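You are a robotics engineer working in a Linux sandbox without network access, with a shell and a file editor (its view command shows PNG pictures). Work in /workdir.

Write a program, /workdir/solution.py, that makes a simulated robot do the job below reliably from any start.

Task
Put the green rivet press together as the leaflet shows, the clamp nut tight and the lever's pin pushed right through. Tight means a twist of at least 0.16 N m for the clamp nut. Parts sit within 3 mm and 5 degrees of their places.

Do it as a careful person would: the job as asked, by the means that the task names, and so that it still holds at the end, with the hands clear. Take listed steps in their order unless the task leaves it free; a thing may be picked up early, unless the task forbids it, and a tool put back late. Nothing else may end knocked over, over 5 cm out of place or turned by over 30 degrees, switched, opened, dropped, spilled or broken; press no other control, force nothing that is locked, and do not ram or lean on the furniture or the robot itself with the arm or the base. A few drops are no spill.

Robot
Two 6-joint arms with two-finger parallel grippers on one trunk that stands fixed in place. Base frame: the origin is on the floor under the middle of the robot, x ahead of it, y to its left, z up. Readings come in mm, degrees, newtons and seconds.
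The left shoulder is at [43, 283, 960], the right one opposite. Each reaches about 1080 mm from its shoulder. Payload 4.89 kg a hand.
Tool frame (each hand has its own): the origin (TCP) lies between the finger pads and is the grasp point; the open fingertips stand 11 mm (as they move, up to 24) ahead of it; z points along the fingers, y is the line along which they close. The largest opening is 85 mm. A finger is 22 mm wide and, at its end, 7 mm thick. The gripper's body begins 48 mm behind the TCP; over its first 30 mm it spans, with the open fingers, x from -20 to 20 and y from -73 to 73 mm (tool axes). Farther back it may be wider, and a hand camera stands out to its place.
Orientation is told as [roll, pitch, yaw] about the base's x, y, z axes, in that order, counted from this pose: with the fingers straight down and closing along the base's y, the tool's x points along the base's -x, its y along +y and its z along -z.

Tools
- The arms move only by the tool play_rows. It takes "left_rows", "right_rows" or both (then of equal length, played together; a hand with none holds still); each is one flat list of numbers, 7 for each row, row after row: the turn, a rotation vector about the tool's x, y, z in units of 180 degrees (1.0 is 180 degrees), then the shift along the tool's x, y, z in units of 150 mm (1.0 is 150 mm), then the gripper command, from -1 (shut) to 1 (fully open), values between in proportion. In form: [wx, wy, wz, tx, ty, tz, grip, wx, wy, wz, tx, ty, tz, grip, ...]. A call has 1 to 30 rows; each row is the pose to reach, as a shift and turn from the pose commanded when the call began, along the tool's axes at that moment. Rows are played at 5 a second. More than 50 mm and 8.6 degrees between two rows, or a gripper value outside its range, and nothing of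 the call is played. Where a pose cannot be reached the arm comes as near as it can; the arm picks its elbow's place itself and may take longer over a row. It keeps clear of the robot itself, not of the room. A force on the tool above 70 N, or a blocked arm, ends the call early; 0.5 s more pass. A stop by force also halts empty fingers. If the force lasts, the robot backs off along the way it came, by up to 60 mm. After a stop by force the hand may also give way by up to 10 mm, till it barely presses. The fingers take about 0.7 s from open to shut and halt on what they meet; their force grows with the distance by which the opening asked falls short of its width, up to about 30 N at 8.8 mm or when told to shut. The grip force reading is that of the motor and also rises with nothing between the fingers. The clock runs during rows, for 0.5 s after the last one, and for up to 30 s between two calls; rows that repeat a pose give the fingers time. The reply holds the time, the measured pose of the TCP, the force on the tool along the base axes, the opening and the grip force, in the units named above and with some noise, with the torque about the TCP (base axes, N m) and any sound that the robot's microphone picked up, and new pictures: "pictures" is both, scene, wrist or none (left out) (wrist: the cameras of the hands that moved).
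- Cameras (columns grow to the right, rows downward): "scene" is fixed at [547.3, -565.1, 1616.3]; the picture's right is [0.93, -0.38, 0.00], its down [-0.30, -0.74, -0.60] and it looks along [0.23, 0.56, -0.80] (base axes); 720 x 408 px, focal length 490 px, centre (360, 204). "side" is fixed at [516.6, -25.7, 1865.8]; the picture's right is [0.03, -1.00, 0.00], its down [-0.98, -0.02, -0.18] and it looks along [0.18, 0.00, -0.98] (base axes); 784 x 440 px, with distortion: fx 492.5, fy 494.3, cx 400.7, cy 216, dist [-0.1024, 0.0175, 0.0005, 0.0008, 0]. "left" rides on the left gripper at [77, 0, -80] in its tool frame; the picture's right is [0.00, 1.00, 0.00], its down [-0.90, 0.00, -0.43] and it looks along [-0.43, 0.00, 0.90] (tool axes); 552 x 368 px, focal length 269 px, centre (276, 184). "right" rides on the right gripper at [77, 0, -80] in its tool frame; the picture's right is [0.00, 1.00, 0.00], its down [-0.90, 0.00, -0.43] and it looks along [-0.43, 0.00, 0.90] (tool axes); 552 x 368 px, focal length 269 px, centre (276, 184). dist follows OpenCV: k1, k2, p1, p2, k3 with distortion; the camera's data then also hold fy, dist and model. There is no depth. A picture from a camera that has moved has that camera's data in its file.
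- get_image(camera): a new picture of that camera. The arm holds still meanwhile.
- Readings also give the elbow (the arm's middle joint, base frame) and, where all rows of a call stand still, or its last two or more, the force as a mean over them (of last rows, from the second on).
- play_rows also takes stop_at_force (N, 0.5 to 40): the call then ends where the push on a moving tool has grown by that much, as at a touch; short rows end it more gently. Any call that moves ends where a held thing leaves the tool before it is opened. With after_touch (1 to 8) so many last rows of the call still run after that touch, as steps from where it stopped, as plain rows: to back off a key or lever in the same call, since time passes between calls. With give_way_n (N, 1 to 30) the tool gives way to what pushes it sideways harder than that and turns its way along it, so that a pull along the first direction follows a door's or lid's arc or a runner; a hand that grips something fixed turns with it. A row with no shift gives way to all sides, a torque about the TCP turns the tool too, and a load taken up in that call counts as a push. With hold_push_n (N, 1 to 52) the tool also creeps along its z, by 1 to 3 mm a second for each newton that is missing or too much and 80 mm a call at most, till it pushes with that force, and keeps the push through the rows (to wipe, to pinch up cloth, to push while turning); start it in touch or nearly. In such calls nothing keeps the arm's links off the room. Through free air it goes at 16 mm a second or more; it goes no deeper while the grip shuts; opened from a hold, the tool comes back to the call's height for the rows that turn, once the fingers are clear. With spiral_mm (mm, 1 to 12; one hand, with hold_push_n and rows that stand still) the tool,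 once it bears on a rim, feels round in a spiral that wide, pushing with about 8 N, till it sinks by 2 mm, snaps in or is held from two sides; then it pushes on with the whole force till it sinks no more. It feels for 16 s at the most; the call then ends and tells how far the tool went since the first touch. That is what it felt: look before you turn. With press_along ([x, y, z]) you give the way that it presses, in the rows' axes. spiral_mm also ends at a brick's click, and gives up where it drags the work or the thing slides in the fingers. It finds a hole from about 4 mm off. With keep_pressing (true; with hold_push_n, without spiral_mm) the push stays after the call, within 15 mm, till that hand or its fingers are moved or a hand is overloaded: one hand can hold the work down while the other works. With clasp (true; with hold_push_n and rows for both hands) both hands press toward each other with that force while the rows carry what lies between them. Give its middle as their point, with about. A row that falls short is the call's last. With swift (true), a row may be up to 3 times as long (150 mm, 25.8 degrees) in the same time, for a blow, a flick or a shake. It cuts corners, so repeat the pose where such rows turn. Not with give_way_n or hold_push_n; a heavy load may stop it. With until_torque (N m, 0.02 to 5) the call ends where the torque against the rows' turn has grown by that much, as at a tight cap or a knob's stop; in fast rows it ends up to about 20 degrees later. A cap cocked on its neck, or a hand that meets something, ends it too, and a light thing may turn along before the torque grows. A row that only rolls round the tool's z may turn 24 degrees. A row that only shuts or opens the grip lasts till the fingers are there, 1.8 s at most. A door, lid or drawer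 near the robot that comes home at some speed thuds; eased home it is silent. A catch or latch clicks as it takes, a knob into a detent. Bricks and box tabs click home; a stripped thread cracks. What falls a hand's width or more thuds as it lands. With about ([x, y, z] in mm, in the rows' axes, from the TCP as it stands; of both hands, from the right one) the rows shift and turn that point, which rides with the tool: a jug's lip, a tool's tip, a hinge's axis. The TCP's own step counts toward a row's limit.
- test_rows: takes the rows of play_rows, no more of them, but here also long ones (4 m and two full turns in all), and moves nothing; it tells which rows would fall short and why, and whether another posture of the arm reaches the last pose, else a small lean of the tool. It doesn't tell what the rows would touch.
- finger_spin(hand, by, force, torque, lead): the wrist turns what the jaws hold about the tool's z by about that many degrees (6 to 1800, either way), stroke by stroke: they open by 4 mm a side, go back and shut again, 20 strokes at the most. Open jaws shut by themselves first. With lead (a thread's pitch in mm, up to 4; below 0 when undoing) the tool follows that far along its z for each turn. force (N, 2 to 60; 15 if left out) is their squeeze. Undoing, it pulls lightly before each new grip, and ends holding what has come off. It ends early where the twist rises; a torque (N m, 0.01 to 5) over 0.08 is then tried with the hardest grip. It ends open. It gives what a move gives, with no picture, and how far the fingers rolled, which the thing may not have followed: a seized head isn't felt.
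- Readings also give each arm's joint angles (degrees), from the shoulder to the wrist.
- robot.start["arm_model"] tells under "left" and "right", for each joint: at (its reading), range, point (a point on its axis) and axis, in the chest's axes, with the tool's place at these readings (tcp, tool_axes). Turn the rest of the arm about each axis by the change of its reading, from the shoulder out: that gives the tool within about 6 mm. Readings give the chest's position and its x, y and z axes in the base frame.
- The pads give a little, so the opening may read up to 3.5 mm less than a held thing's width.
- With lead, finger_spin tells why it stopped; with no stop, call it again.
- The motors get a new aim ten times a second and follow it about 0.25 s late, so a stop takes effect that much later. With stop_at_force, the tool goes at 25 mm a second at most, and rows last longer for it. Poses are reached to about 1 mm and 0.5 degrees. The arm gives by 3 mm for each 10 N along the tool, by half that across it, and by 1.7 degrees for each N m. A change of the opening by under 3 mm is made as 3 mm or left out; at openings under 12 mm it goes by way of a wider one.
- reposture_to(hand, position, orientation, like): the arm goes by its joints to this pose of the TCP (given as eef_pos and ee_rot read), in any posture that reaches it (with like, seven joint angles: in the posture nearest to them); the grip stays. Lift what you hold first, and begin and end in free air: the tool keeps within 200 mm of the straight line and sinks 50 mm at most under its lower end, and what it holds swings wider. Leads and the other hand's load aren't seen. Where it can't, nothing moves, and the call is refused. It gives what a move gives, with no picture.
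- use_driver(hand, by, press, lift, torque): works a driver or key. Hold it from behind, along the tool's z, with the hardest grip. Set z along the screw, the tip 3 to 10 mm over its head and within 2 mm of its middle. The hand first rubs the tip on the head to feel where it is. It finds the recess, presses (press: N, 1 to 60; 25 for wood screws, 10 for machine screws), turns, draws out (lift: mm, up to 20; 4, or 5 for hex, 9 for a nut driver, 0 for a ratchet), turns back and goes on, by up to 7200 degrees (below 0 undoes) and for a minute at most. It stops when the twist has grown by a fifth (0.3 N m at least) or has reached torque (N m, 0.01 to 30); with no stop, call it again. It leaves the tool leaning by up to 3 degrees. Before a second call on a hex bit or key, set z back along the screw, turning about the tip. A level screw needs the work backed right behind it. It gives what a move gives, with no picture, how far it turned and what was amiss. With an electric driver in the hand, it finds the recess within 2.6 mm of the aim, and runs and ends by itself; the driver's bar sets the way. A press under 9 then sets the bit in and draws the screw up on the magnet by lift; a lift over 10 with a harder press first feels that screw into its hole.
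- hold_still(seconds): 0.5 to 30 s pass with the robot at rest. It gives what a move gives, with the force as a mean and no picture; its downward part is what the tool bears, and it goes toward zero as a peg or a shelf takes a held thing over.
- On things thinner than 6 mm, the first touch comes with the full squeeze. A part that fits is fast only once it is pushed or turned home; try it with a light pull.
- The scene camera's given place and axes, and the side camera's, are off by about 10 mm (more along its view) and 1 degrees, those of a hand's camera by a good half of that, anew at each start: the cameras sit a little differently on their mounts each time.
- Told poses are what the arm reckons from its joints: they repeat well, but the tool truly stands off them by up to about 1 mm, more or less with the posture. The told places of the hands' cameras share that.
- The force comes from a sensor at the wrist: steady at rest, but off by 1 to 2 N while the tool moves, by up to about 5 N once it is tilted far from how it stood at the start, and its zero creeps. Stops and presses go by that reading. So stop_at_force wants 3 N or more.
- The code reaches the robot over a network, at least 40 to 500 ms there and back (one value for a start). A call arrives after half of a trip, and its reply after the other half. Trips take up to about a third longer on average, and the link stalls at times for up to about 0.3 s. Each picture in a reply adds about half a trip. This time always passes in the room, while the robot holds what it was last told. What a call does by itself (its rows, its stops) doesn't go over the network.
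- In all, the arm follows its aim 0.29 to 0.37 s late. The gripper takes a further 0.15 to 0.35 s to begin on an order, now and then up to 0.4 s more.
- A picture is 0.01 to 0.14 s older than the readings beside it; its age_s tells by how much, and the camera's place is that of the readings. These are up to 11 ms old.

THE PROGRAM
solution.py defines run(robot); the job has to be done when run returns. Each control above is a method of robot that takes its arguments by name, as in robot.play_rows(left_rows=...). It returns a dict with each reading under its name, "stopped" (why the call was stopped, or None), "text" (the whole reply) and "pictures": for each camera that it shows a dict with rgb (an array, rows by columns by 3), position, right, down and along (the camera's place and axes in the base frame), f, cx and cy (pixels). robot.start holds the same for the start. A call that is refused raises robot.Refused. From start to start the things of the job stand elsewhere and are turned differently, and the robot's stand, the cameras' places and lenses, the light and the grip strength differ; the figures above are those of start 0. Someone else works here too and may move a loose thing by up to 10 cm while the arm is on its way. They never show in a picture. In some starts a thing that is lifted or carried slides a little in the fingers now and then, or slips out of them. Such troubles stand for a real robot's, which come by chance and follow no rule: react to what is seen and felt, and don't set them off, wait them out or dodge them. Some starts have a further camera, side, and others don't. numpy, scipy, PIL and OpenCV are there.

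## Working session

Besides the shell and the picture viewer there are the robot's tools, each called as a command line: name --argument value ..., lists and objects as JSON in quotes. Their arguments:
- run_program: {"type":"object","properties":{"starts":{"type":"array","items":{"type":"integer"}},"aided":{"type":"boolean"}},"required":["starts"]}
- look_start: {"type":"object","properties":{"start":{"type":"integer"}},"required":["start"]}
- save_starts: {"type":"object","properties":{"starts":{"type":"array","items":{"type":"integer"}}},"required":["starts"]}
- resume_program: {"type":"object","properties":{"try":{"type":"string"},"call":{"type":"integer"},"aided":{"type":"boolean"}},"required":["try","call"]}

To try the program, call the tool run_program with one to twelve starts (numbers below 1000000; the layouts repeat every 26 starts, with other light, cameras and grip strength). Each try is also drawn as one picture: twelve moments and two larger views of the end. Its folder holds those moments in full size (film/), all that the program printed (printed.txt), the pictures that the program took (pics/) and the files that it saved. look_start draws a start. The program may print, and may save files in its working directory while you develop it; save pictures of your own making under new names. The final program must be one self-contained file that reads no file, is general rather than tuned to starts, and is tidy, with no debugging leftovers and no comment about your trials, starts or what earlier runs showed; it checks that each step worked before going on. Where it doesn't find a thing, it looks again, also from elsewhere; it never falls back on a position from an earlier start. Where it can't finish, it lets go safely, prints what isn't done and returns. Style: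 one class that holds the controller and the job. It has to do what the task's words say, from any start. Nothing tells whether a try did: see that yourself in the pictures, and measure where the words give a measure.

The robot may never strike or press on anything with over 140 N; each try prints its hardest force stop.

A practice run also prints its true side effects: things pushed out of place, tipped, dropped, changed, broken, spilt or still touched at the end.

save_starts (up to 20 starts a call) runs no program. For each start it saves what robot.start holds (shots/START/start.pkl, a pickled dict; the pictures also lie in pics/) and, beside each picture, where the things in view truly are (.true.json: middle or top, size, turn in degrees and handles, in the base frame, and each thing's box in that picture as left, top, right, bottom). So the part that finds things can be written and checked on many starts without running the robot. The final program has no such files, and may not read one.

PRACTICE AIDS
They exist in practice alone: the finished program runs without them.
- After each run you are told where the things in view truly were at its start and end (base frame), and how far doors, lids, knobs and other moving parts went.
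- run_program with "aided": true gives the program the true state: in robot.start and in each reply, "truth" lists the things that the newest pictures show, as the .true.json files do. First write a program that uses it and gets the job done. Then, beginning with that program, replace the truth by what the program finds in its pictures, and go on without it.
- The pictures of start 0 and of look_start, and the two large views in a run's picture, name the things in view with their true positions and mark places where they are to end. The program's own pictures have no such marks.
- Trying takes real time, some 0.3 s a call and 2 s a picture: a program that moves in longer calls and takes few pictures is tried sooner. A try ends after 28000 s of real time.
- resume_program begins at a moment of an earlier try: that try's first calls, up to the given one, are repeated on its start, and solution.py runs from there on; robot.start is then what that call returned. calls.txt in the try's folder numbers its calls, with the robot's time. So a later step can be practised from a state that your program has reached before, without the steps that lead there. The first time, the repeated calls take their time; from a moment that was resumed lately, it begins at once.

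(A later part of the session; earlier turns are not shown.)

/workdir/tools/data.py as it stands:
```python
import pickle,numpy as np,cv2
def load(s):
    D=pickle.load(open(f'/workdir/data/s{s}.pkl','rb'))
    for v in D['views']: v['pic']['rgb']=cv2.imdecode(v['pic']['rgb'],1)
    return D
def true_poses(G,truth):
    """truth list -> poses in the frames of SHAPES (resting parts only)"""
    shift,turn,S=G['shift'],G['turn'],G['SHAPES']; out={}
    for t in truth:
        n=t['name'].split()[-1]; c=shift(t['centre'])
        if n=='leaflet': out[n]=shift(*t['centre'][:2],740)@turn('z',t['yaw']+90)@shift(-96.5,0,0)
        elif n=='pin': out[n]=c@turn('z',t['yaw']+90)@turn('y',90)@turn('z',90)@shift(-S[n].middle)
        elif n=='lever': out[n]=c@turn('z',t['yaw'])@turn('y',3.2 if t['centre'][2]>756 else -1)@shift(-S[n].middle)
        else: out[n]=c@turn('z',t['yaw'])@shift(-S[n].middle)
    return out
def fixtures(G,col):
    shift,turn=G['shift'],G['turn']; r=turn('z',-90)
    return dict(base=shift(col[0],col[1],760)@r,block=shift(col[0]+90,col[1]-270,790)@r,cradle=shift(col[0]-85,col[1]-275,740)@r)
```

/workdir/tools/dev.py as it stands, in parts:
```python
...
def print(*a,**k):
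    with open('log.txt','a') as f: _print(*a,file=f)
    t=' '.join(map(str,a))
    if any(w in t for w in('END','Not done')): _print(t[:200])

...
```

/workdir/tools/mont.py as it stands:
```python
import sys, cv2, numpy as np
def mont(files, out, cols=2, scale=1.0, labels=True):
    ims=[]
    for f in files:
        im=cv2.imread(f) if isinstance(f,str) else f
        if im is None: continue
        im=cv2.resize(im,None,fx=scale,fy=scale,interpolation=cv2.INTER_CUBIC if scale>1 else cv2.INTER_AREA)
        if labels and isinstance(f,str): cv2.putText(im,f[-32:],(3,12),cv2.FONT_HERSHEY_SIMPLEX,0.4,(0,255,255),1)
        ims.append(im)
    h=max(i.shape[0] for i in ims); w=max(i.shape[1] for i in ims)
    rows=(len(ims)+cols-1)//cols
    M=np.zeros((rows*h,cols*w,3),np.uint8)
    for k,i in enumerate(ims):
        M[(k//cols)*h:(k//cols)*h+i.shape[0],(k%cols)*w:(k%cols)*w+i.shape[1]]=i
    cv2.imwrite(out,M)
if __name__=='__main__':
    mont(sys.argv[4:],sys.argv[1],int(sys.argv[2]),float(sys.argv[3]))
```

View /workdir/start0/pics/000_scene.png

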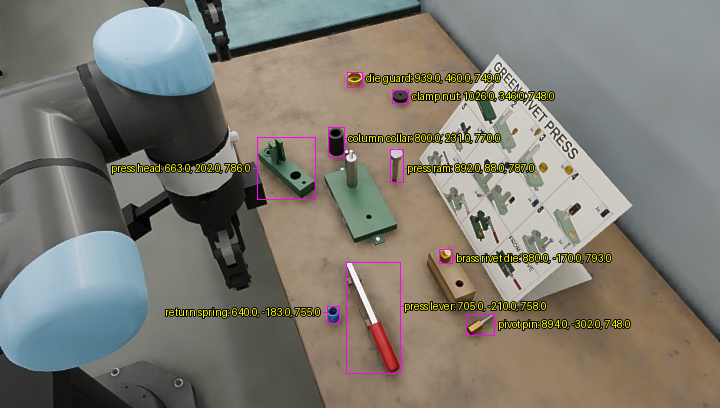

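```bash
cd /workdir && cat runs/026_start5/log.txt | cut -c1-220 | tail -70; tail -60 solution.py; for s in 3 4 5 8; do echo == $s; grep -n -A400 'STEP tighten' runs/025_start$s/log.txt | grep -E 'head|nip|STEP' | cut -c1-170; done
```

```text
            r=invert(s.where['base'])@s.where['head']; s.say(f'    head {r[:3,3]} {spin_of(r)} sup {s.lastfit.support:.2f}',s.err('head',s.where['head']))
        return v
    def correct(s,hand,pose,share):
        a=s.aim[hand]; r=super().correct(hand,pose,share); s.say(f'    correct {s.held[hand].name} {r:.2f}',s.aim[hand][:3,3]-a[:3,3],spin_of(s.aim[hand]@invert(a))); return r
    def insert(s,hand,**k):
        n=s.robot.n; p=s.tool(hand); name=s.held[hand].name; w=s.places(name)[1]
        try: super().insert(hand,**k)
        finally: s.say(f'  push {name} left {(s.tool(hand)[:3,3]-p[:3,3]+w)@unit(w):.1f} calls {s.robot.n-n}',s.reply[hand+'_ft_force'])
    def stir(s,hand): s.say('  STIR',s.tool(s.other(hand))[:3,3]); super().stir(hand)
    def look_across(s,hand,name):
        t=time.time(); super().look_across(hand,name); s.say('  ACROSS',name,s.reply[hand+'_eef_pos'],s.reply[hand+'_ee_rot'],f'{time.time()-t:.0f}s')
    def pin_standoff(s,hand):
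        r=super().pin_standoff(hand); s.say(f'  standoff {r:.1f}',s.err('pin',s.where['pin'])); return r
    def lose(s,name): s.say('  LOSE',name,s.err(name,s.where[name])); super().lose(name)
    def fits(s,*a,**k):
        r=super().fits(*a,**k); s.lastbest=r[0]; return r
    def follow(s,hand,poses,**o):
        p=s.tool(hand); r=super().follow(hand,poses,**o)
        if 'spiral_mm' in o: s.say('  SPIRAL from',p[:3,3],'moved',s.tool(hand)[:3,3]-p[:3,3])
        if 'until_torque' in o and not r: s.say('  torque stop',s.reply[hand+'_eef_pos'],s.reply[hand+'_ee_rot'],s.reply[hand+'_wrist_torque'])
        return r
    def twist(s,hand):
        t=super().twist(hand); s.tw.append(t); return t
    def nip_up(s,hand,yaw):
        s.tw=[]; r=super().nip_up(hand,yaw); s.say('  nip',r,' '.join(f'{t*100:.0f}' for t in s.tw)); return r
    def sits(s,name,views,goal):
        r=super().sits(name,views,goal); f=s.lastbest; m=SHAPES[name].middle
        s.say(f'  sits {name} {r} {apply(f.pose,m)-apply(goal,m)} sup {f.support:.2f} col {f.colour:.2f}',s.err(name,f.pose)); return r
    def find_base(s):
        super().find_base(); s.say('base',s.where['base'][:3,3],f"{bearing(s.where['base'][:3,0]):.2f}")
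    def attempt(s,title,step,*a):
        s.follow('left',[s.aim['left']]) if s.where else None
        pickle.dump({k:v for k,v in vars(s).items() if k not in('robot','reply','troubles','views')},open(f'state{s.robot.n:04d}.pkl','wb'))
        s.say('STEP',step.__name__,*a,f'cpu {time.process_time():.0f}')
        def logged(*a):
            try: step(*a)
            except Exception as e: s.say('TROUBLE',repr(e)[:150],[f.name for f in traceback.extract_tb(e.__traceback__)][-4:]); raise
        return super().attempt(title,logged,*a)

def run(robot):
    if RESUME:
        b=Dev.__new__(Dev); vars(b).update(pickle.loads(RESUME)); b.robot=Proxy(robot,RESUME_AT); b.reply=robot.start; b.troubles=RuntimeError,ValueError,robot.Refused; b.views=[]
    else: b=Dev(Proxy(robot))
    b.run(); b.say('END',f'cpu {time.process_time():.0f}')

import base64,zlib; RESUME=zlib.decompress(base64.b64decode('eJytWAlYU8cWDiSsAq4PkLrhUmkVxEoFU3QiWlmlsqjBKjEb3GhIwk0iVVrBKIvlIlEvIlpoFRQVa4tbVXhO3KAWodYFraKALVULGmiL2oLw5ibAwyBp3vc63we598yZc/7555wzJ0lmZN8dTtONT0g3wlqOSZVigRAnqTeGWBijIAlHiTJOttaDw5fiQo84pVgh4uI4dy1J2HFwIV8qkStwJV9BbicJC50mSVhJBHqV7WQwLYWcZ8Yj08hw0i3YLJieQmJWhIVAsVYmpJaYx/iQm9P1s3TCzJcMDQ0N6kJD9y+YpiB5m+c56xGGsnQfrHWsqito0LawSDRNWOCiWExBYpaYDeUNG9TX1/D+qzV9VysJOlcUR20Xo/e3wAhmpOpsJOtttEBa97BaPmLGm/v3+OptJrNor4wW8MorQtytX2agB2OooVYbrDccLYDCijkbQyjbUZmYRq+HW22nhiVsa4LgEZ09tPgEmEGNgnRWuf3YvPxpTdBx5hWnc7PrgVmexbFUwXk90pVRGpfOrYVfsi/17lCm2p/ln6mFOrZ8M01CqCSspDKhRCSJ1TMaPAZzDp6kJBiYUCxAIsIiTqqUKP6e7uQP8DGrHXmg5U7m8ml1zbB84UWpS+5dKNDxFcHq9PXJ/KtLC+xnl+9xCOeBgOqUeKeHvoB23Ml2Qd050A45FQ+y/EDjQdG1kWidxnl0lVddM2i5raV1dkVo/n+62efPBtSVxgDuj4dSxPXNMGgi86fa7XchRgFcEME6/e6k4ucIYeUt+kz2JR6oEMwIOdW4DNAY6nvvWdZC1U13baUnC8bYtF99hNa9a3l/CV7fDJL3TJe3QdMQKolBOj45QhyX4n/PamH7mrxairX4mZ7z/s2ELn6+id5lCeD2k/LvoxfSNRFBp2aGgjng6tFp7+9Hep6XP/K836SCC45qShIyGkDokzs2ZqcSYPTBC0zPJyrwC3NCwEak17Gi5r3Ewe/8A0H8tdCt8AKyOJjDjFRPCAHOmrh3ouvXw/zmjxgFXq0gZT99aRAzBO7MgI5dSM8heMIszlJvGP0s+O29k0/CiXOqvAfVrwc7SnKVky56g3HFgwMuIj0/7Vit6IqjiUFsxxNK+BgqeGKpckBaqeoyBNUvr//WL2zE66qXHY3W4UejXUV/pN9AFFDWFut0nefRaJ1I95SfHoyFDgxKHapkyklicIQoTiYWhnLjhHIZl09V0bfCdfXashswxiEsZWKuBGn3d2TZw3VvhP1OYe3S9ib+c+o1K0Xzl14ODFnq0Mm3G67v1XtBvUJVz3pouP4lJR6rGuAsWvrpG57RjhzRfo8xaRpd8beSSPE4rvh1O2UEm+t32uupZ6cGO0s23IkB8mT9NSMUxFL808VydBrm3NfdOP3ui37kDbSpf1pPTw66siVCXE6uQCH8GrB0PdiVujXjVCzdpzpF86ox0rhc072uZ/TY6SPXBf3/4L/7hFmG/l8rR35ekffx3yOn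/AvR1aRUiEUS4d+HSj8qDCkw2Hoflzre6WJpAup80LWHOhMSYxCWcj5XzMVRqmLD51n3wkpF7glLnCsQKeVkKMHgoQ6LDFWiWEvAhOhR14TxuPLXQ+4JtU/Lj1v+Gc4GDyOXfP2yTx7aua69vfTrdNYjvRwKK/R6PfNM53Slx6HGAUKqO8/O9rA90OgJNbGQGyMWGk+K7NSkk08RwtI1TSfLIoPApBKfIvZCGbj65EC7YpiapSqr/uGZXxDEoodYUXk4/IiH/MT6ufDP+aPsh31B06jrvwivXCiDtJ2O//qVPxfk5H/gpEV6hffCbr3pZiJS1ItwBUZhJgo3T3EMxOGEZ1YPf0XmrQNz5uzJ94V7eCE2J46lsxj7c9zyEKEq81Kv2hAcbkkY5je9aAOkVbaGXfmjBajcXNZPObABVq83V5U4M0HuQtrPJciO5WhH+5z8zabBtBAL16A+3BjO2Iyw85/tK4ejmsy+K1qvhcm8OPuaDQpwTnts/u6WjSy34rPbb3ysBaNnkfcqi8rhzUVr/khblw3LvglZHeuzRgMaZRvodjtA1KBrDcmPI0BryPUI504t+PzkjKmbBCbSaRGr5OLG+VyWEOOU6s8Gw6VX9jYiHmrtd5/7LV8OaIk/42OPpLOGBhAlHYhPG/qxhDc+ZIPqFZc6NNc/gODbpypaNVtjaf1jWonVIljZtOxDSZ4cmhfa/f4LspOVdXrYZ5dMxGkpl+FUX2oM6MkZP92evWgtdGXlBtUgBzWnA79fmRcJV/OPrmIioM65E3e9j4DeslN1RXPWwqnSqrmX3dNh8chzwQU1bE2MheMtOD0dZubZRz5YFQEa0rw9xMhO5/O9VlsyPjUNKF2iNJ5F25Nu2VgHsEE8p+Iiog2MjvddcuxGKBwfGZ639Gg6K+YAp7MZoeTkn6g+s5QNyJAFztlLZcBr0+VR2cl1oHJy/lHbKBnwTJCMtyoIBew7oVwqK/0jH2yibzUVpUBkvCotYqeq2vnLAGNJ46inKKi+OjxlH56ghmd27hU1fpPO4hI+8hedWnh93Xc+GcwlYIIsKTB7qhoy7P3oVwvYmiJuw5nwN9XwQo0ntuMTNUiq8fBoeqkF8eaf810CTTx0Os6NM4pyTykBzLfg8MhBdn0q4sDi2sgF19o2wmmHTpCfotpJY7refohQcl/e2HrUXQ4TJdzD7jZq+HxUa+FNDVuTsa9U+nCEGsLxb/j89v1GMDiv3ns32u3lQUXxN1vSTUQpE0mMohzmXMUNiKqHp+KlzZ/kusPJvk1p7qomwDkMtLKSTNaLhKdK6v36k4aNB9pY8I+C0Q5IH3gH/bApaWy85jgzOOr+znfBdL/YQ1RddWJxCufazwG7y0aO3BBtaqLzxFL+aqM46yoatpXHrgRJqzwmPkN+7pUXOyRb8GHZzo7Ds5IyWFsudW5tR5Fp9qB5IWPVSkDmpjvYMuaA+4sl2KNamUZRebDNIXwOcLjpYLaVzgdZVavHUd/yZhGqqYO/NJFNSz66UMXGg/MjUKgtj4kEjt45Xp3Ige3VdW9lBTJBabFmSgojlSXo+NwXyWGWb9AuXmwkyPVqKxv6lTe8cWazGnOP14Q9yKqN/8Yb1mVveEHzY8KcKk0JRezxro//yhxjakVC7TrVFBgD6pKd7H1xGRuc/faOG5XrrmJP3k4YAaLmuLj6o4rk+uH4K48QULv2MLsJ89mgtXXx+S8CcbCuoGjbjvcfg8lOuWzoj4O3H9uwVt6NgCm72rc9pm7g+bbTK0pNA6okbMRcuYIjFwolqCXBWgf+pcVakhR18vlGVtjDIYetHVmavg2YnLDCuBJ0MgIyC7WjGqwYq0C2qrHT2E01wRBIUWeGJghbBfVzjv5HBGJojEgiQE/jFJhwnIyLK1ADPqSvTN8dGRizovDGiFAZ5XV/NWLIpJTebcJKrpTJpDiaysYWz2O4HvQCujYMEyIB6s2Wj6toff7ksV6I+jCkipH6qYwVIfx99Hv6KdSkWVNeeEK5glxlbUajEeaKBKrR9oeb1jX4HxmR2OeB7CfpNwVKmlLGnApr9gfHeyRlbm3ns5a/5Q80BbdsZ8sK/cHFnqneh0tIw63tgj+oQBpIzR9czqXGLn/wbRhlMVyo9PgPTCr9zg=='));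 RESUME_AT=603; EXTRA=pickle.loads(base64.b64decode('gASVOgwAAAAAAAB9lCiMBXdoZXJllH2UKIwEYmFzZZSMFm51bXB5Ll9jb3JlLm11bHRpYXJyYXmUjAxfcmVjb25zdHJ1Y3SUk5SMBW51bXB5lIwHbmRhcnJheZSTlEsAhZRDAWKUh5RSlChLAUsESwSGlGgHjAVkdHlwZZSTlIwCZjiUiYiHlFKUKEsDjAE8lE5OTkr/////Sv////9LAHSUYolDgIrGtAb5Ulg/51RWsP3/7z8AAAAAAAAAAAwhedhXsIhA6FRWsP3/779lx7QG+VJYPwAAAAAAAAAAOhiIdS6q5T8AAAAAAAAAAAAAAAAAAAAAAAAAAAAA8D+Wl2mmLr6HQAAAAAAAAAAAAAAAAAAAAAAAAAAAAAAAAAAAAAAAAPA/lHSUYowHbGVhZmxldJRoBmgJSwCFlGgLh5RSlChLAUsESwSGlGgTiUOAlYZ/tu7/7z+7duu2vFRKPyWxOKdYTXA/0O2o+3QSkECCvM7R9kJKv2heEAf//+8/E64uc7V+Qb/5RBwNEqAAwJDgoFLLTXC/AJgWFepjQT+Xnk8X7//vP6TdUdcmKIdAAAAAAAAAAAAAAAAAAAAAAAAAAAAAAAAAAAAAAAAA8D+UdJRijARoZWFklGgGaAlLAIWUaAuHlFKUKEsBSwRLBIaUaBOJQ4BhFEMsGlKYP4wYFEyv/e8/1XZQOL3yUL/Y+oBT97WIQBBv4Gse/e+/tOQV23ZOmD+W7yQqIDiIv0CGprecsuk/aMwa938piL/ejI+DRYtVP0B/1zps/+8/xeq5uz2fiUAAAAAAAAAAAAAAAAAAAAAAAAAAAAAAAAAAAAAAAADwP5R0lGKMBWxldmVylGgGaAlLAIWUaAuHlFKUKEsBSwRLBIaUaBOJQ4CpJ9TW5Rayv7Y+JklN6+8/Rj8zZ1cIfr+reCO+5K+IQMKZvMON6e+/Qqx7LhULsr89DWdKNQKXP4yGpQ7pn0/AvXANqtprlj8UdptqEDqCP6zPKCa2/e8/4fd3m80ojEAAAAAAAAAAAAAAAAAAAAAAAAAAAAAAAAAAAAAAAADwP5R0lGKMBWd1YXJklGgGaAlLAIWUaAuHlFKUKEsBSwRLBIaUaBOJQ4Bad2YXhkdYPxNvzKLl/+8/3A2bwfKecz8Ae+RyH66IQBFIjLH8/++/CQOzdxtbWD/OXcX8wNNPvz/I7oIAzljABgjZh7EHUL/L61pbbp1zvwKkDPPm/+8/j4+5EpzFh0AAAAAAAAAAAAAAAAAAAAAAAAAAAAAAAAAAAAAAAADwP5R0lGKMBnNwcmluZ5RoBmgJSwCFlGgLh5RSlChLAUsESwSGlGgTiUOAtjPj2D1Qeb8hQJlK1v/vP9a5Sc9gnVS/a2OyajquiEAYmSSaRf/vv9cMgv9eX3m/LG/NQcktiL+rGcFLo9ZYwGYFFte/MYi/jZ0NVOJqUz/hhzcubP/vP/73ogeOi4pAAAAAAAAAAAAAAAAAAAAAAAAAAAAAAAAAAAAAAAAA8D+UdJRijANudXSUaAZoCUsAhZRoC4eUUpQoSwFLBEsEhpRoE4lDgJN/1wkISFg/cV/HxPz/7z8dcTxWs9ROvyJUUp1XsohAZqhf/uz/779fnrXOuldYP5RMRhiVV3A/NITJHJWA3z/LJ56yCllwPzB3biIHo04/WNpOYe7/7z9HVOKEA5GKQAAAAAAAAAAAAAAAAAAAAAAAAAAAAAAAAAAAAAAAAPA/lHSUYowDZGlllGgGaAlLAIWUaAuHlFKUKEsBSwRLBIaUaBOJQ4BQWIaC+2NaPwRW5Rzu/u8/r6wrpXJ3kL+6mKJp5beIQGGMOHP4/u+/03rKOIs6Vj8jcH9JlSyQvwQNQgPQo1jAp2HhulImkL/D1jBoln2QP3/WLi7r/e8/cQKfYxpJh0AAAAAAAAAAAAAAAAAAAAAAAAAAAAAAAAAAAAAAAADwP5R0lGKMA3JhbZRoBmgJSwCFlGgLh5RSlChLAUsESwSGlGgTiUOAobuMPwKOcr+uqVjghv/vPwXSGUbS9YO/L6q1lIqwiEAAOiHY5/7vv2H91JGyLXO/e25hrC0JkL/3HPGk1cBYwIulu2/nFJC/vyIbOPLPgz8PneA3m/7vP8kLp3HV8IhAAAAAAAAAAAAAAAAAAAAAAAAAAAAAAAAAAAAAAAAA8D+UdJRijANwaW6UaAZoCUsAhZRoC4eUUpQoSwFLBEsEhpRoE4lDgGt5SWN845m/VoffN/vpPL+tRt13Yf3vP9GQ/TzhTohA/lmUbFD97z+KX8N2Jalwv51stx/24pk/+wpYASqdT8ASY89qFpxwP0vNc3Lu/+8/g4AcdGzSQT8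WcF1TuS2MQAAAAAAAAAAAAAAAAAAAAAAAAAAAAAAAAAAAAAAAAPA/lHSUYowFYmxvY2uUaAZoCUsAhZRoC4eUUpQoSwFLBEsEhpRoE4lDgN/H4ZLGZ2A/f2ouJPb/7z/dxqsOgAVjv7yY/Kw5f4tAjsX+kfv/778B4uxNBGpgP5SZiA4KBD4/3lVuaOjccMB0y6n1DlI+Pw7VDgGRA2M/j81rIPr/7z85jIIsD62IQAAAAAAAAAAAAAAAAAAAAAAAAAAAAAAAAAAAAAAAAPA/lHSUYowGY3JhZGxllGgGaAlLAIWUaAuHlFKUKEsBSwRLBIaUaBOJQ4B4P6TvxmZUPxY3lzT+/+8/CtB6KY9JOj+7q8ArhQSGQGT8nzz+/++/jzxKmmJnVD+ZNPW8Ea83v9S6iZBoLXHAUeKP3HG3N7/flYH4AEI6v5fNwLH//+8/tP98+o0eh0AAAAAAAAAAAAAAAAAAAAAAAAAAAAAAAAAAAAAAAADwP5R0lGKMBmNvbGxhcpRoBmgJSwCFlGgLh5RSlChLAUsESwSGlGgTiUOAGpWAN8RaWD++yNoo/P/vPyFsMGKYv1M/WT4aIUeuiEAhWyLM6P/vvwz7UQwjRFg/8fFVwqBJcj96o6eSlkXpPycXmVi/R3I/KukJQGDbU7+FmvuS6f/vP7tECjHHu4dAAAAAAAAAAAAAAAAAAAAAAAAAAAAAAAAAAAAAAAAA8D+UdJRidYwEaGVsZJR9lIwFcmlnaHSUfZQojARuYW1llGgmjAV3aWR0aJRLCowEZ3JpcJRoBmgJSwCFlGgLh5RSlChLAUsESwSGlGgTiUOAjsnFvIe87j8RQ/PI4Vpdv6UrFsh0ztG/TKqpWx0SXEB4pExCYMlqv9RFgSLc/++/aXFo12fcc78AwP9oSVrZP1rSuWI8ztG/F5Aay5fNdj/w3RqTcbzuvwBzkWynJDRAAAAAAAAAAAAAAAAAAAAAAAAAAAAAAAAAAAAAAAAA8D+UdJRijAVyZWFjaJRoBmgJSwCFlGgLh5RSlChLAUsESwSGlGgTiUOAhN7mNDeV7j9VYqzD3RtHv0yXLNC01dK/jLRCciJ4XEBH7m9zoUB0PxYzSUeB/u+/OXVFhlPlkj8AwEwVppXXv7ijdyEK1dK/xVWLIo6Mk79brg8fwpPuv+AG9kcPFTRAAAAAAAAAAAAAAAAAAAAAAAAAAAAAAAAAAAAAAAAA8D+UdJRijARjb3N0lGgEjAZzY2FsYXKUk5RoEIwCZjiUiYiHlFKUKEsDaBROTk5K/////0r/////SwB0lGJDCIimz0FCd/0/lIaUUpSMBGhhbmSUaG6MBGdvYWyUaAZoCUsAhZRoC4eUUpQoSwFLBEsEhpRoE4lDgEn1M0s3VnK/I/YH5+r/7z+clfgdSWQyv9XWlLQrsYhA8bKDjxb977+CArs03Exyvy/Hx/EK6po/uVfYLXFST8Drf4EOpemaP85+AoKxGDo/01Kfaiv97z/NGiRpOCqMQAAAAAAAAAAAAAAAAAAAAAAAAAAAAAAAAAAAAAAAAPA/lHSUYowHb3BlbmluZ5RLHIwGb3JpZ2lulGgGaAlLAIWUaAuHlFKUKEsBSwRLBIaUaBOJQ4CE87FFi0nGv6S8njmAgu+/TCUs6UYfg78RztJqY/SDQALdg05ufe8/T+HSYgs6xr9p4WiUlaGjv60YQtznUXbAsNc1/RSAoj/OL5vWuj6Qv5DbQmqe+e8/hkpmTtpmh0AAAAAAAAAAAAAAAAAAAAAAAAAAAAAAAAAAAAAAAADwP5R0lGKMB3RydXN0ZWSUaHWMCGRvdWJ0ZnVslIl1c3Uu'))
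def run(robot):
    b=Dev.__new__(Dev); vars(b).update(pickle.loads(RESUME)); b.robot=Proxy(robot,RESUME_AT); b.reply=robot.start; b.views=[]
    b.where=EXTRA['where']; b.held={h:SimpleNamespace(**l) for h,l in EXTRA['held'].items()}; b.opening={'left':25,'right':0}; b.aim={h:b.tool(h) for h in HANDS}
    def tr(tag):
        t=true_poses(robot.get_image(camera='scene')['truth']); _print(tag,b.reply['right_eef_pos'],b.reply['right_ft_force'],b.reply['right_wrist_torque'][2],[(n,t[n]['centre'],t[n]['yaw'],t[n]['tilt']) for n in('head','ram','lever') if n in t])
    col=b.where['base'][:3,3]; s=b.aim['right']; tr('start')
    def go(a): b.move('right',about(col,turn('z',a))@s,pace=1); tr(a)
    b.reply=robot.hold_still(seconds=5); tr('wait')
    for a in(1,2,3,3.5,2,0,-1,-2,0,1.5): go(a)
    b.reply=robot.hold_still(seconds=5); tr('wait')
    b.let_go('right'); tr('open'); b.reply=robot.hold_still(seconds=10); tr('wait'); b.move_by('right',(0,0,40),pace=8); tr('up'); b.reply=robot.hold_still(seconds=20); tr('wait')
    st=invert(b.aim['left'])@shift(0,0,60)@b.aim['right']
    r=robot.test_rows(left_rows=[0,0,0,0,0,-.5,0]+[float(x) for x in(*spin_of(st)/180,*st[:3,3]/150,0)]); _print(list(r.keys())); _print(r['text'])
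    r=robot.test_rows(left_rows=[0,0,0,0,0,-.5,0]); _print(r['stopped'],r['text'])
== 3
90:[230 540s] STEP tighten cpu 132
94-[348 852s]   nip True -2 -3 -2 -2 -2 -2 9 10 13 14 16 16 17 17 18 19
96-[350 854s]     head [-0.1  0.7 60.2] [-0.   0.5 -0.4] sup 0.64 err [ 0.2 -0.1  0.8] true [790.0, 161.0, 866.0] yaw -90 tilt 1
98-[351 856s] STEP fit spring cpu 133
104-[370 897s]     head [ 0.2  0.3 59.9] [-0.   0.3 -0.3] sup 0.46 err [-0.1 -0.2  0.6] true [790.0, 161.0, 866.0] yaw -90 tilt 1
108-[372 900s]     head [ 0.1  0.4 59.9] [-0.   0.4 -0.4] sup 0.48 err [-0.1 -0.2  0.5] true [790.0, 161.0, 866.0] yaw -90 tilt 1
112-[374 902s]     head [ 0.1  0.4 59.9] [-0.1  0.3 -0.5] sup 0.51 err [-0.1 -0.2  0.6] true [790.0, 161.0, 866.0] yaw -90 tilt 1
116-[376 904s]     head [ 0.1  0.5 59.9] [-0.   0.3 -0.5] sup 0.53 err [-0.  -0.2  0.6] true [790.0, 161.0, 866.0] yaw -90 tilt 1
122-[391 933s]     head [-0.6  0.3 60.2] [ 0.   0.5 -0.2] sup 0.49 err [-0.1  0.4  0.8] true [790.0, 161.0, 866.0] yaw -90 tilt 1
128-[398 943s]     head [-0.6  0.8 60.2] [-0.   0.5 -0.5] sup 0.63 err [0.2 0.4 0.8] true [790.0, 161.0, 866.0] yaw -90 tilt 1
133-[401 947s]     head [-0.6  0.8 60.1] [ 0.1  0.5 -0.5] sup 0.66 err [0.2 0.4 0.7] true [790.0, 161.0, 866.0] yaw -90 tilt 1
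138-[404 951s]     head [-0.5  0.8 60.2] [ 0.1  0.5 -0.5] sup 0.61 err [0.2 0.3 0.7] true [790.0, 161.0, 866.0] yaw -90 tilt 1
143-[407 954s]     head [-0.6  0.7 60.2] [ 0.   0.5 -0.4] sup 0.61 err [0.1 0.4 0.8] true [790.0, 161.0, 866.0] yaw -90 tilt 1
149-[417 990s]     head [-0.1  0.4 60. ] [ 0.   0.5 -1.2] sup 0.54 err [0.3 0.9 0.6] true [789.0, 160.0, 866.0] yaw -91 tilt 1
151-[418 991s] STEP fit ram cpu 147
157-[442 1042s]     head [ 0.2 -0.1 60. ] [ 0.   0.4 -0.9] sup 0.54 err [0.  0.6 0.7] true [789.0, 160.0, 866.0] yaw -91 tilt 1
162-[448 1060s]     head [ 0.3 -0.1 60.1] [ 0.   0.5 -0.6] sup 0.55 err [-0.8  0.5  0.7] true [790.0, 160.0, 866.0] yaw -91 tilt 1
164-[449 1061s] STEP hang_lever cpu 157
177-[490 1135s]     head [ 0.2 -0.5 59.8] [ 0.   0.6 -0.4] sup 0.60 err [-1.   0.5  0.3] true [790.0, 160.0, 866.0] yaw -91 tilt 1
182-[493 1138s]     head [-0.4 -0.2 60.2] [ 0.   0.6 -0.8] sup 0.66 err [-1.   1.1  0.7] true [790.0, 160.0, 866.0] yaw -91 tilt 1
187-[496 1142s]     head [ 0.2 -0.5 59.9] [-0.   0.5 -0.5] sup 0.59 err [-1.2  0.6  0.5] true [790.0, 160.0, 866.0] yaw -91 tilt 1
193-[500 1149s]     head [-0.3  0.1 60. ] [-0.   0.6 -0.7] sup 0.68 err [-0.6  1.   0.5] true [790.0, 160.0, 866.0] yaw -91 tilt 1
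197-[504 1156s]     head [ 0.2  0.6 60.3] [ 0.   0.5 -0.9] sup 0.69 err [-0.2  0.6  0.9] true [790.0, 160.0, 866.0] yaw -91 tilt 1
202-[509 1168s]     head [ 0.3  0.4 60.1] [0.  0.3 0.1] sup 0.54 err [-0.8  0.7  0.8] true [791.0, 160.0, 866.0] yaw -89 tilt 1
205-[515 1180s]     head [ 0.2  0.6 60.1] [0.  0.4 0.7] sup 0.60 err [-0.3  0.7  0.8] true [791.0, 160.0, 866.0] yaw -88 tilt 1
208-[517 1182s]     head [ 0.1  0.9 60.1] [0.  0.5 0.8] sup 0.64 err [0.1 0.7 0.7] true [791.0, 160.0, 866.0] yaw -89 tilt 1
210-[519 1184s]     head [ 0.2  0.8 60.1] [0.  0.4 0.7] sup 0.74 err [0.  0.7 0.7] true [791.0, 160.0, 866.0] yaw -89 tilt 1
212-[521 1185s]     head [ 0.2  0.8 60.1] [0.  0.5 0.1] sup 0.74 err [0.6 0.6 0.7] true [790.0, 160.0, 866.0] yaw -90 tilt 1
== 4
86:[221 533s] STEP tighten cpu 136
90-[332 842s]   nip True 2 3 3 2 2 2 22 23 23
92-[334 844s]     head [-0.1  0.5 60.2] [ 0.   0.5 -0.6] sup 0.59 err [-0.  -0.4 -0.1] true [840.0, 11.0, 866.0] yaw -90 tilt 1
94-[335 845s] STEP fit spring cpu 136
100-[358 889s]     head [-0.7 -0.  60.3] [-0.1  0.4  0.1] sup 0.51 err [0.  0.2 0. ] true [840.0, 11.0, 866.0] yaw -90 tilt 1
104-[360 891s]     head [-0.6  0.5 60.2] [-0.   0.4 -0.1] sup 0.61 err [ 0.3  0.1 -0. ] true [840.0, 11.0, 866.0] yaw -90 tilt 1
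110-[367 902s]     head [-0.7 -0.  60.3] [-0.1  0.4  0.1] sup 0.59 err [-0.   0.2  0.1] true [840.0, 11.0, 866.0] yaw -90 tilt 1
115-[375 918s]     head [-0.5  0.3 60.1] [-0.   0.3  0.1] sup 0.68 err [ 0.2  0.1 -0. ] true [840.0, 11.0, 866.0] yaw -90 tilt 1
121-[388 938s] STEP fit ram cpu 142
127-[403 966s]     head [-0.7  0.1 60.2] [ 0.   0.3 -0. ] sup 0.63 err [-0.   0.3 -0. ] true [840.0, 11.0, 866.0] yaw -90 tilt 1
133-[410 989s]     head [-0.5  0.2 60.2] [-0.   0.3  0.1] sup 0.65 err [0.2 0.1 0. ] true [840.0, 11.0, 866.0] yaw -90 tilt 1
135-[411 990s] STEP hang_lever cpu 149
155-[476 1112s]     head [-0.8 -0.1 60.3] [-0.   0.6  0.7] sup 0.56 err [ 0.3  0.2 -0.1] true [840.0, 11.0, 866.0] yaw -90 tilt 1
160-[479 1115s]     head [-0.8  0.4 60.3] [-0.1  0.6  0.1] sup 0.56 err [ 0.4  0.1 -0.1] true [840.0, 11.0, 866.0] yaw -90 tilt 1
165-[482 1118s]     head [-0.9 -0.1 60.3] [0.  0.6 0.8] sup 0.55 err [ 0.3  0.2 -0.1] true [840.0, 11.0, 866.0] yaw -90 tilt 1
170-[485 1122s]     head [-0.8  0.  60.2] [-0.   0.6  0.7] sup 0.55 err [ 0.4  0.2 -0.2] true [840.0, 11.0, 866.0] yaw -90 tilt 1
176-[489 1129s]     head [-0.8  0.5 60.2] [-0.1  0.7  0.2] sup 0.58 err [ 0.6  0.1 -0.2] true [840.0, 11.0, 866.0] yaw -90 tilt 1
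180-[493 1136s]     head [-0.3  0.8 60.4] [0.1 0.7 0.2] sup 0.67 err [ 0.8 -0.4  0. ] true [840.0, 11.0, 866.0] yaw -90 tilt 1
185-[498 1147s]     head [-0.1  0.5 60.5] [0.  0.5 1.6] sup 0.63 err [-0.6 -0.4  0.2] true [842.0, 11.0, 866.0] yaw -88 tilt 1
188-[500 1150s]     head [-0.2  0.7 60.3] [0.  0.6 1.6] sup 0.73 err [ 0.6 -0.4 -0.1] true [841.0, 11.0, 866.0] yaw -88 tilt 1
190-[502 1152s]     head [-0.1  0.7 60.1] [0.1 0.6 0.6] sup 0.74 err [ 1.  -0.5 -0.3] true [840.0, 11.0, 866.0] yaw -90 tilt 1
192-[504 1154s]     head [-0.   0.7 60.1] [0.  0.5 0. ] sup 0.71 err [ 0.5 -0.6 -0.2] true [840.0, 11.0, 866.0] yaw -90 tilt 1
== 5
112:[281 685s] STEP tighten cpu 141
116-[399 993s]   nip True -1 -1 -2 -1 -1 -2 7 8 11 13 16 16 17 18 20 19
118-[401 995s]     head [-0.4  0.6 60.1] [ 0.   0.6 -0.7] sup 0.63 err [ 0.2  0.6 -0.3] true [790.0, -39.0, 866.0] yaw -91 tilt 1
120-[402 996s] STEP fit spring cpu 142
126-[423 1039s]     head [-0.7 -0.1 60.1] [-0.   0.4 -0.3] sup 0.46 err [-0.2  1.  -0.2] true [790.0, -39.0, 866.0] yaw -91 tilt 1
131-[428 1046s]     head [-0.4  0.4 60. ] [ 0.   0.5 -0.4] sup 0.65 err [ 0.2  0.7 -0.3] true [790.0, -39.0, 866.0] yaw -91 tilt 1
133-[429 1048s] STEP fit ram cpu 146
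139-[444 1079s]     head [-0.4  0.4 60.1] [ 0.   0.5 -0.6] sup 0.68 err [ 0.   0.6 -0.2] true [790.0, -39.0, 866.0] yaw -91 tilt 1
143-[446 1081s]     head [-0.3  0.5 60.1] [ 0.   0.5 -0.6] sup 0.67 err [ 0.2  0.6 -0.2] true [790.0, -39.0, 866.0] yaw -91 tilt 1
149-[454 1093s]     head [-0.1  0.4 60.1] [ 0.1  0.6 -0.4] sup 0.75 err [ 0.1  0.3 -0.3] true [790.0, -39.0, 866.0] yaw -91 tilt 1
154-[457 1096s]     head [-0.2  0.4 60.1] [ 0.1  0.6 -0.5] sup 0.77 err [ 0.1  0.4 -0.3] true [790.0, -39.0, 866.0] yaw -91 tilt 1
159-[467 1124s]     head [-0.4  0.4 60.1] [ 0.   0.5 -0.3] sup 0.62 err [ 0.3  0.7 -0.3] true [790.0, -39.0, 866.0] yaw -90 tilt 1
161-[468 1125s] STEP hang_lever cpu 159
186-[543 1271s]     head [-1.   0.4 60.5] [ 0.   0.7 -0.4] sup 0.63 err [0.2 1.1 0. ] true [790.0, -39.0, 866.0] yaw -90 tilt 1
191-[546 1274s]     head [-1.1  0.5 60.4] [-0.   0.8 -0.4] sup 0.64 err [ 0.4  1.2 -0.1] true [790.0, -39.0, 866.0] yaw -90 tilt 1
196-[549 1278s]     head [-1.1  0.5 60.4] [-0.   0.7 -0.4] sup 0.62 err [ 0.3  1.2 -0.1] true [790.0, -39.0, 866.0] yaw -90 tilt 1
202-[554 1286s]     head [-1.2  0.6 60.4] [ 0.1  0.8 -0.4] sup 0.67 err [ 0.4  1.3 -0.1] true [790.0, -39.0, 866.0] yaw -90 tilt 1
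206-[559 1295s]     head [-0.5  0.8 60.3] [ 0.   0.8 -0.6] sup 0.71 err [ 0.4  0.6 -0.2] true [790.0, -39.0, 866.0] yaw -90 tilt 1
210-[561 1297s]     head [-0.5  0.7 60.3] [ 0.1  0.8 -0.5] sup 0.73 err [ 0.4  0.5 -0.2] true [790.0, -39.0, 866.0] yaw -90 tilt 1
216-[573 1321s]     head [-0.2  1.1 60.3] [-0.1  0.4 -2.1] sup 0.39 err [-0.2  0.6  0. ] true [790.0, -39.0, 866.0] yaw -90 tilt 1
221-[576 1324s]     head [-1.   0.3 60.6] [ 0.   0.7 -0.6] sup 0.61 err [-0.   1.1  0.2] true [790.0, -39.0, 866.0] yaw -90 tilt 1
226-[579 1328s]     head [-1.2  0.5 60.4] [ 0.   0.8 -0.3] sup 0.60 err [ 0.4  1.3 -0.1] true [790.0, -39.0, 866.0] yaw -90 tilt 1
231-[582 1331s]     head [-1.   0.5 60.4] [ 0.   0.8 -0.5] sup 0.64 err [ 0.3  1.1 -0.1] true [790.0, -39.0, 866.0] yaw -90 tilt 1
237-[586 1338s]     head [-1.   0.6 60.3] [ 0.   0.7 -0.5] sup 0.65 err [ 0.3  1.  -0.2] true [790.0, -39.0, 866.0] yaw -90 tilt 1
241-[590 1345s]     head [-0.5  0.7 60.3] [ 0.1  0.8 -0.5] sup 0.74 err [ 0.4  0.5 -0.3] true [790.0, -39.0, 866.0] yaw -90 tilt 1
245-[592 1347s]     head [-0.5  0.7 60.4] [ 0.1  0.8 -0.4] sup 0.68 err [ 0.5  0.6 -0.1] true [790.0, -39.0, 866.0] yaw -90 tilt 1
252-[599 1367s]     head [-0.1  0.3 60.5] [0.  0.5 1.4] sup 0.59 err [-0.7  0.4  0.2] true [792.0, -39.0, 866.0] yaw -88 tilt 1
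255-[601 1370s]     head [-0.1  0.7 60.1] [0.1 0.7 1.3] sup 0.68 err [ 0.6  0.3 -0.3] true [791.0, -39.0, 866.0] yaw -89 tilt 1
257-[603 1372s]     head [-0.1  0.8 60.1] [-0.   0.6  0.3] sup 0.73 err [ 1.1  0.2 -0.3] true [790.0, -39.0, 866.0] yaw -90 tilt 1
== 8
107:[254 580s] STEP tighten cpu 120
111-[401 932s]   nip True 1 1 1 1 1 1 9 12 10 13 11 15 14 18 18 4 3 4 4 4 5 5 3 5 4 5 5 5 4 13 25 20 21 20 18 17 14 15 9 10 9 24 30
113-[403 934s]     head [-0.1  0.7 60.1] [ 0.   0.5 -0.5] sup 0.68 err [ 0.6 -0.3 -1.9] true [790.0, 161.0, 866.0] yaw -90 tilt 1
115-[404 935s] STEP fit spring cpu 121
121-[420 962s]     head [-0.6  0.1 60.2] [ 0.   0.4 -0. ] sup 0.58 err [ 0.4  0.3 -1.7] true [790.0, 161.0, 866.0] yaw -90 tilt 1
125-[422 964s]     head [-0.5 -0.  60.2] [0.  0.3 0. ] sup 0.58 err [ 0.3  0.2 -1.7] true [790.0, 161.0, 866.0] yaw -90 tilt 1
131-[436 989s]     head [-0.5  0.5 60.2] [ 0.   0.1 -0.5] sup 0.56 err [ 0.4  0.3 -1.6] true [790.0, 161.0, 866.0] yaw -90 tilt 1
137-[451 1014s]     head [-0.5  0.3 60.2] [ 0.   0.2 -0.4] sup 0.56 err [ 0.4  0.3 -1.6] true [790.0, 161.0, 866.0] yaw -90 tilt 1
143-[457 1019s]     head [-0.5  0.4 60.3] [ 0.   0.2 -0.4] sup 0.54 err [ 0.4  0.3 -1.6] true [790.0, 161.0, 866.0] yaw -90 tilt 1
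148-[462 1027s]     head [-0.5  0.2 60.2] [ 0.   0.3 -0.3] sup 0.67 err [ 0.3  0.3 -1.7] true [790.0, 161.0, 866.0] yaw -90 tilt 1
150-[463 1028s] STEP fit ram cpu 128
156-[478 1056s]     head [ 0.2  0.8 60. ] [ 0.   0.3 -0.4] sup 0.67 err [ 0.8 -0.4 -1.9] true [790.0, 161.0, 866.0] yaw -90 tilt 1
165-[487 1078s]     head [ 0.1  0.  60.1] [-0.   0.3  1.1] sup 0.51 err [ 0.1 -0.4 -1.8] true [791.0, 161.0, 866.0] yaw -89 tilt 1
167-[488 1079s] STEP hang_lever cpu 135
180-[528 1154s]     head [-0.2  1.8 60.8] [-0.   0.4  0.5] sup 0.57 err [ 1.5 -0.2 -1.1] true [791.0, 161.0, 866.0] yaw -89 tilt 1
185-[531 1157s]     head [-0.2  1.2 60.3] [ 0.   0.4 -0.7] sup 0.32 err [-0.  -0.1 -1.7] true [791.0, 161.0, 866.0] yaw -89 tilt 1
190-[534 1161s]     head [-0.3  0.2 60.3] [ 0.   0.5 -1.7] sup 0.27 err [-1.7 -0.1 -1.7] true [791.0, 161.0, 866.0] yaw -89 tilt 1
195-[537 1164s]     head [-0.2 -0.3 60.1] [-0.   0.5 -3.1] sup 0.29 err [-3.  -0.1 -1.9] true [791.0, 161.0, 866.0] yaw -89 tilt 1
201-[541 1171s]     head [-0.4 -0.3 60.2] [ 0.   0.6 -2.9] sup 0.22 err [-3.  -0.1 -1.9] true [791.0, 161.0, 866.0] yaw -89 tilt 1
208-[553 1193s]     head [ 0.1  0.5 60.2] [ 0.   0.4 -4.6] sup 0.18 err [-3.3 -0.3 -1.8] true [791.0, 161.0, 866.0] yaw -89 tilt 1
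213-[556 1196s]     head [-0.2  0.3 60.1] [-0.   0.4 -4.9] sup 0.18 err [-3.7 -0.1 -1.9] true [791.0, 161.0, 866.0] yaw -89 tilt 1
218-[559 1200s]     head [-0.2 -0.3 60.1] [ 0.1  0.3 -4.5] sup 0.18 err [-4.1  0.  -1.8] true [791.0, 161.0, 866.0] yaw -89 tilt 1
224-[563 1206s]     head [-0.2  0.4 60.2] [-0.   0.3 -5.3] sup 0.18 err [-3.9  0.1 -1.7] true [791.0, 161.0, 866.0] yaw -89 tilt 1
231-[574 1227s]     head [-0.4 -0.5 60. ] [ 0.   0.3 -4.3] sup 0.22 err [-4.1  0.3 -1.9] true [791.0, 161.0, 866.0] yaw -89 tilt 1
236-[577 1228s]     head [-0.2 -0.4 60. ] [ 0.   0.4 -3.8] sup 0.21 err [-3.6 -0.1 -2. ] true [791.0, 161.0, 866.0] yaw -89 tilt 1
241-[580 1230s]     head [ 0.  -0.2 60. ] [ 0.   0.4 -3.3] sup 0.22 err [-3.2 -0.3 -2. ] true [791.0, 161.0, 866.0] yaw -89 tilt 1
246-[583 1231s]     head [ 0.1 -0.2 60. ] [ 0.   0.4 -3.1] sup 0.24 err [-3.  -0.4 -2. ] true [791.0, 161.0, 866.0] yaw -89 tilt 1
252-[587 1236s]     head [ 0.  -0.1 59.9] [ 0.   0.4 -3.2] sup 0.24 err [-3.  -0.3 -2. ] true [791.0, 161.0, 866.0] yaw -89 tilt 1
272-[668 1409s]     head [-0.3 -0.4 60.4] [-0.   0.5 -3.1] sup 0.21 err [-3.1 -0.1 -1.7] true [791.0, 161.0, 866.0] yaw -89 tilt 1
277-[671 1412s]     head [-0.3  0.2 60.3] [ 0.   0.5 -1.9] sup 0.25 err [-1.7 -0.1 -1.8] true [791.0, 161.0, 866.0] yaw -89 tilt 1
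282-[674 1415s]     head [-0.4 -0.3 60.3] [-0.   0.5 -3.1] sup 0.20 err [-3.1  0.  -1.8] true [791.0, 161.0, 866.0] yaw -89 tilt 1
287-[677 1418s]     head [-0.3  0.3 60.3] [ 0.   0.6 -1.8] sup 0.24 err [-1.7 -0.2 -1.8] true [791.0, 161.0, 866.0] yaw -89 tilt 1
293-[681 1425s]     head [-0.3  0.3 60.2] [ 0.   0.5 -2. ] sup 0.23 err [-1.8 -0.1 -1.8] true [791.0, 161.0, 866.0] yaw -89 tilt 1
300-[693 1445s]     head [-1.1 -0.2 59.9] [ 0.   0.2 -1.7] sup 0.27 err [-2.1  0.9 -1.9] true [791.0, 161.0, 866.0] yaw -89 tilt 1
305-[696 1448s]     head [-0.9 -0.4 59.9] [-0.   0.2 -0.6] sup 0.35 err [-1.5  0.7 -1.9] true [791.0, 161.0, 866.0] yaw -89 tilt 1
310-[699 1451s]     head [-0.7 -0.2 60. ] [-0.   0.3  0.3] sup 0.38 err [-0.7  0.4 -1.9] true [791.0, 161.0, 866.0] yaw -89 tilt 1
315-[702 1454s]     head [-0.   0.9 60.5] [-0.1  0.5  1.4] sup 0.67 err [ 1.3 -0.3 -1.5] true [791.0, 161.0, 866.0] yaw -89 tilt 1
321-[706 1459s]     head [ 0.1  1.1 60.5] [-0.   0.4  1.5] sup 0.72 err [ 1.5 -0.5 -1.5] true [791.0, 161.0, 866.0] yaw -89 tilt 1
325-[711 1468s]     head [-0.3  0.8 60.5] [0.  0.6 1.9] sup 0.74 err [ 0.4 -0.2 -1.6] true [792.0, 161.0, 866.0] yaw -88 tilt 1
330-[716 1478s]     head [-0.3  0.7 60.4] [0.  0.5 2.3] sup 0.80 err [ 0.5 -0.1 -1.6] true [792.0, 161.0, 866.0] yaw -88 tilt 1
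333-[718 1480s]     head [-0.2  0.7 60.2] [0.  0.5 1.8] sup 0.74 err [ 0.2 -0.2 -1.8] true [792.0, 161.0, 866.0] yaw -88 tilt 1
335-[720 1482s]     head [-0.1  0.7 60.1] [0.  0.4 0.6] sup 0.71 err [ 0.4 -0.3 -1.9] true [791.0, 161.0, 866.0] yaw -89 tilt 1
337-[722 1484s]     head [-0.1  0.6 60.1] [ 0.   0.4 -0.3] sup 0.74 err [ 0.7 -0.3 -1.8] true [790.0, 161.0, 866.0] yaw -90 tilt 1cat: runs/026_start5/log.txt: No such file or directory
```

```bash
cd /workdir && python - <<'E'
exec(open('/workdir/tools/off.py').read())
for s,n in ((0,'guard'),(5,'guard'),(17,'ram')):
    D=load(s)
    print(s,[(v.get('tag'),[t['centre'] for t in v['truth'] if t['name'].endswith(n)]) for v in D['views'] if any(t['name'].endswith(n) for t in v['truth'])])
E
```

```text
0 [('over', [[939.0, 460.0, 749.0]]), ('over', [[939.0, 460.0, 749.0]]), ('over', [[939.0, 460.0, 749.0]]), ('over', [[939.0, 460.0, 749.0]]), ('cal', [[939.0, 460.0, 749.0]]), ('cal', [[939.0, 460.0, 749.0]]), ('cal', [[939.0, 460.0, 749.0]]), ('cal', [[939.0, 460.0, 749.0]]), ('cal', [[939.0, 460.0, 749.0]]), ('guard', [[841.0, 456.0, 749.0]]), ('collar', [[841.0, 456.0, 749.0]]), ('head', [[841.0, 456.0, 749.0]]), ('ram', [[841.0, 456.0, 749.0]]), ('nut', [[841.0, 456.0, 749.0]]), ('cal', [[841.0, 456.0, 749.0]]), ('cal', [[841.0, 456.0, 749.0]]), ('cal', [[841.0, 456.0, 749.0]]), ('cal', [[841.0, 456.0, 749.0]]), ('cal', [[841.0, 456.0, 749.0]]), ('die', [[841.0, 456.0, 749.0]]), ('spring', [[841.0, 456.0, 749.0]]), ('lever', [[841.0, 456.0, 749.0]]), ('pin', [[841.0, 456.0, 749.0]])]
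5 [('over', [[905.0, 139.0, 749.0]]), ('over', [[905.0, 139.0, 749.0]]), ('over', [[905.0, 139.0, 749.0]]), ('over', [[905.0, 139.0, 749.0]]), ('cal', [[905.0, 139.0, 749.0]]), ('cal', [[905.0, 139.0, 749.0]]), ('cal', [[905.0, 139.0, 749.0]]), ('cal', [[905.0, 139.0, 749.0]]), ('cal', [[905.0, 139.0, 749.0]]), ('guard', [[972.0, 191.0, 749.0]]), ('head', [[972.0, 191.0, 749.0]]), ('cal', [[972.0, 191.0, 749.0]]), ('cal', [[972.0, 191.0, 749.0]]), ('cal', [[972.0, 191.0, 749.0]]), ('cal', [[972.0, 191.0, 749.0]]), ('cal', [[972.0, 191.0, 749.0]]), ('die', [[972.0, 191.0, 749.0]]), ('collar', [[972.0, 191.0, 749.0]]), ('spring', [[972.0, 191.0, 749.0]]), ('ram', [[972.0, 191.0, 749.0]]), ('lever', [[972.0, 191.0, 749.0]]), ('pin', [[972.0, 191.0, 749.0]]), ('nut', [[972.0, 191.0, 749.0]])]
17 [('over', [[725.0, 20.0, 787.0]]), ('over', [[725.0, 20.0, 787.0]]), ('over', [[725.0, 20.0, 787.0]]), ('over', [[725.0, 20.0, 787.0]]), ('cal', [[725.0, 20.0, 787.0]]), ('cal', [[725.0, 20.0, 787.0]]), ('cal', [[725.0, 20.0, 787.0]]), ('cal', [[725.0, 20.0, 787.0]]), ('cal', [[725.0, 20.0, 787.0]]), ('guard', [[725.0, 20.0, 787.0]]), ('head', [[725.0, 20.0, 787.0]]), ('ram', [[725.0, 20.0, 787.0]]), ('nut', [[725.0, 20.0, 787.0]]), ('cal', [[725.0, 20.0, 787.0]]), ('cal', [[725.0, 20.0, 787.0]]), ('cal', [[725.0, 20.0, 787.0]]), ('cal', [[725.0, 20.0, 787.0]]), ('cal', [[725.0, 20.0, 787.0]]), ('die', [[725.0, 20.0, 787.0]]), ('collar', [[725.0, 20.0, 787.0]]), ('spring', [[725.0, 20.0, 787.0]]), ('lever', [[725.0, 20.0, 787.0]]), ('pin', [[725.0, 20.0, 787.0]])]
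```

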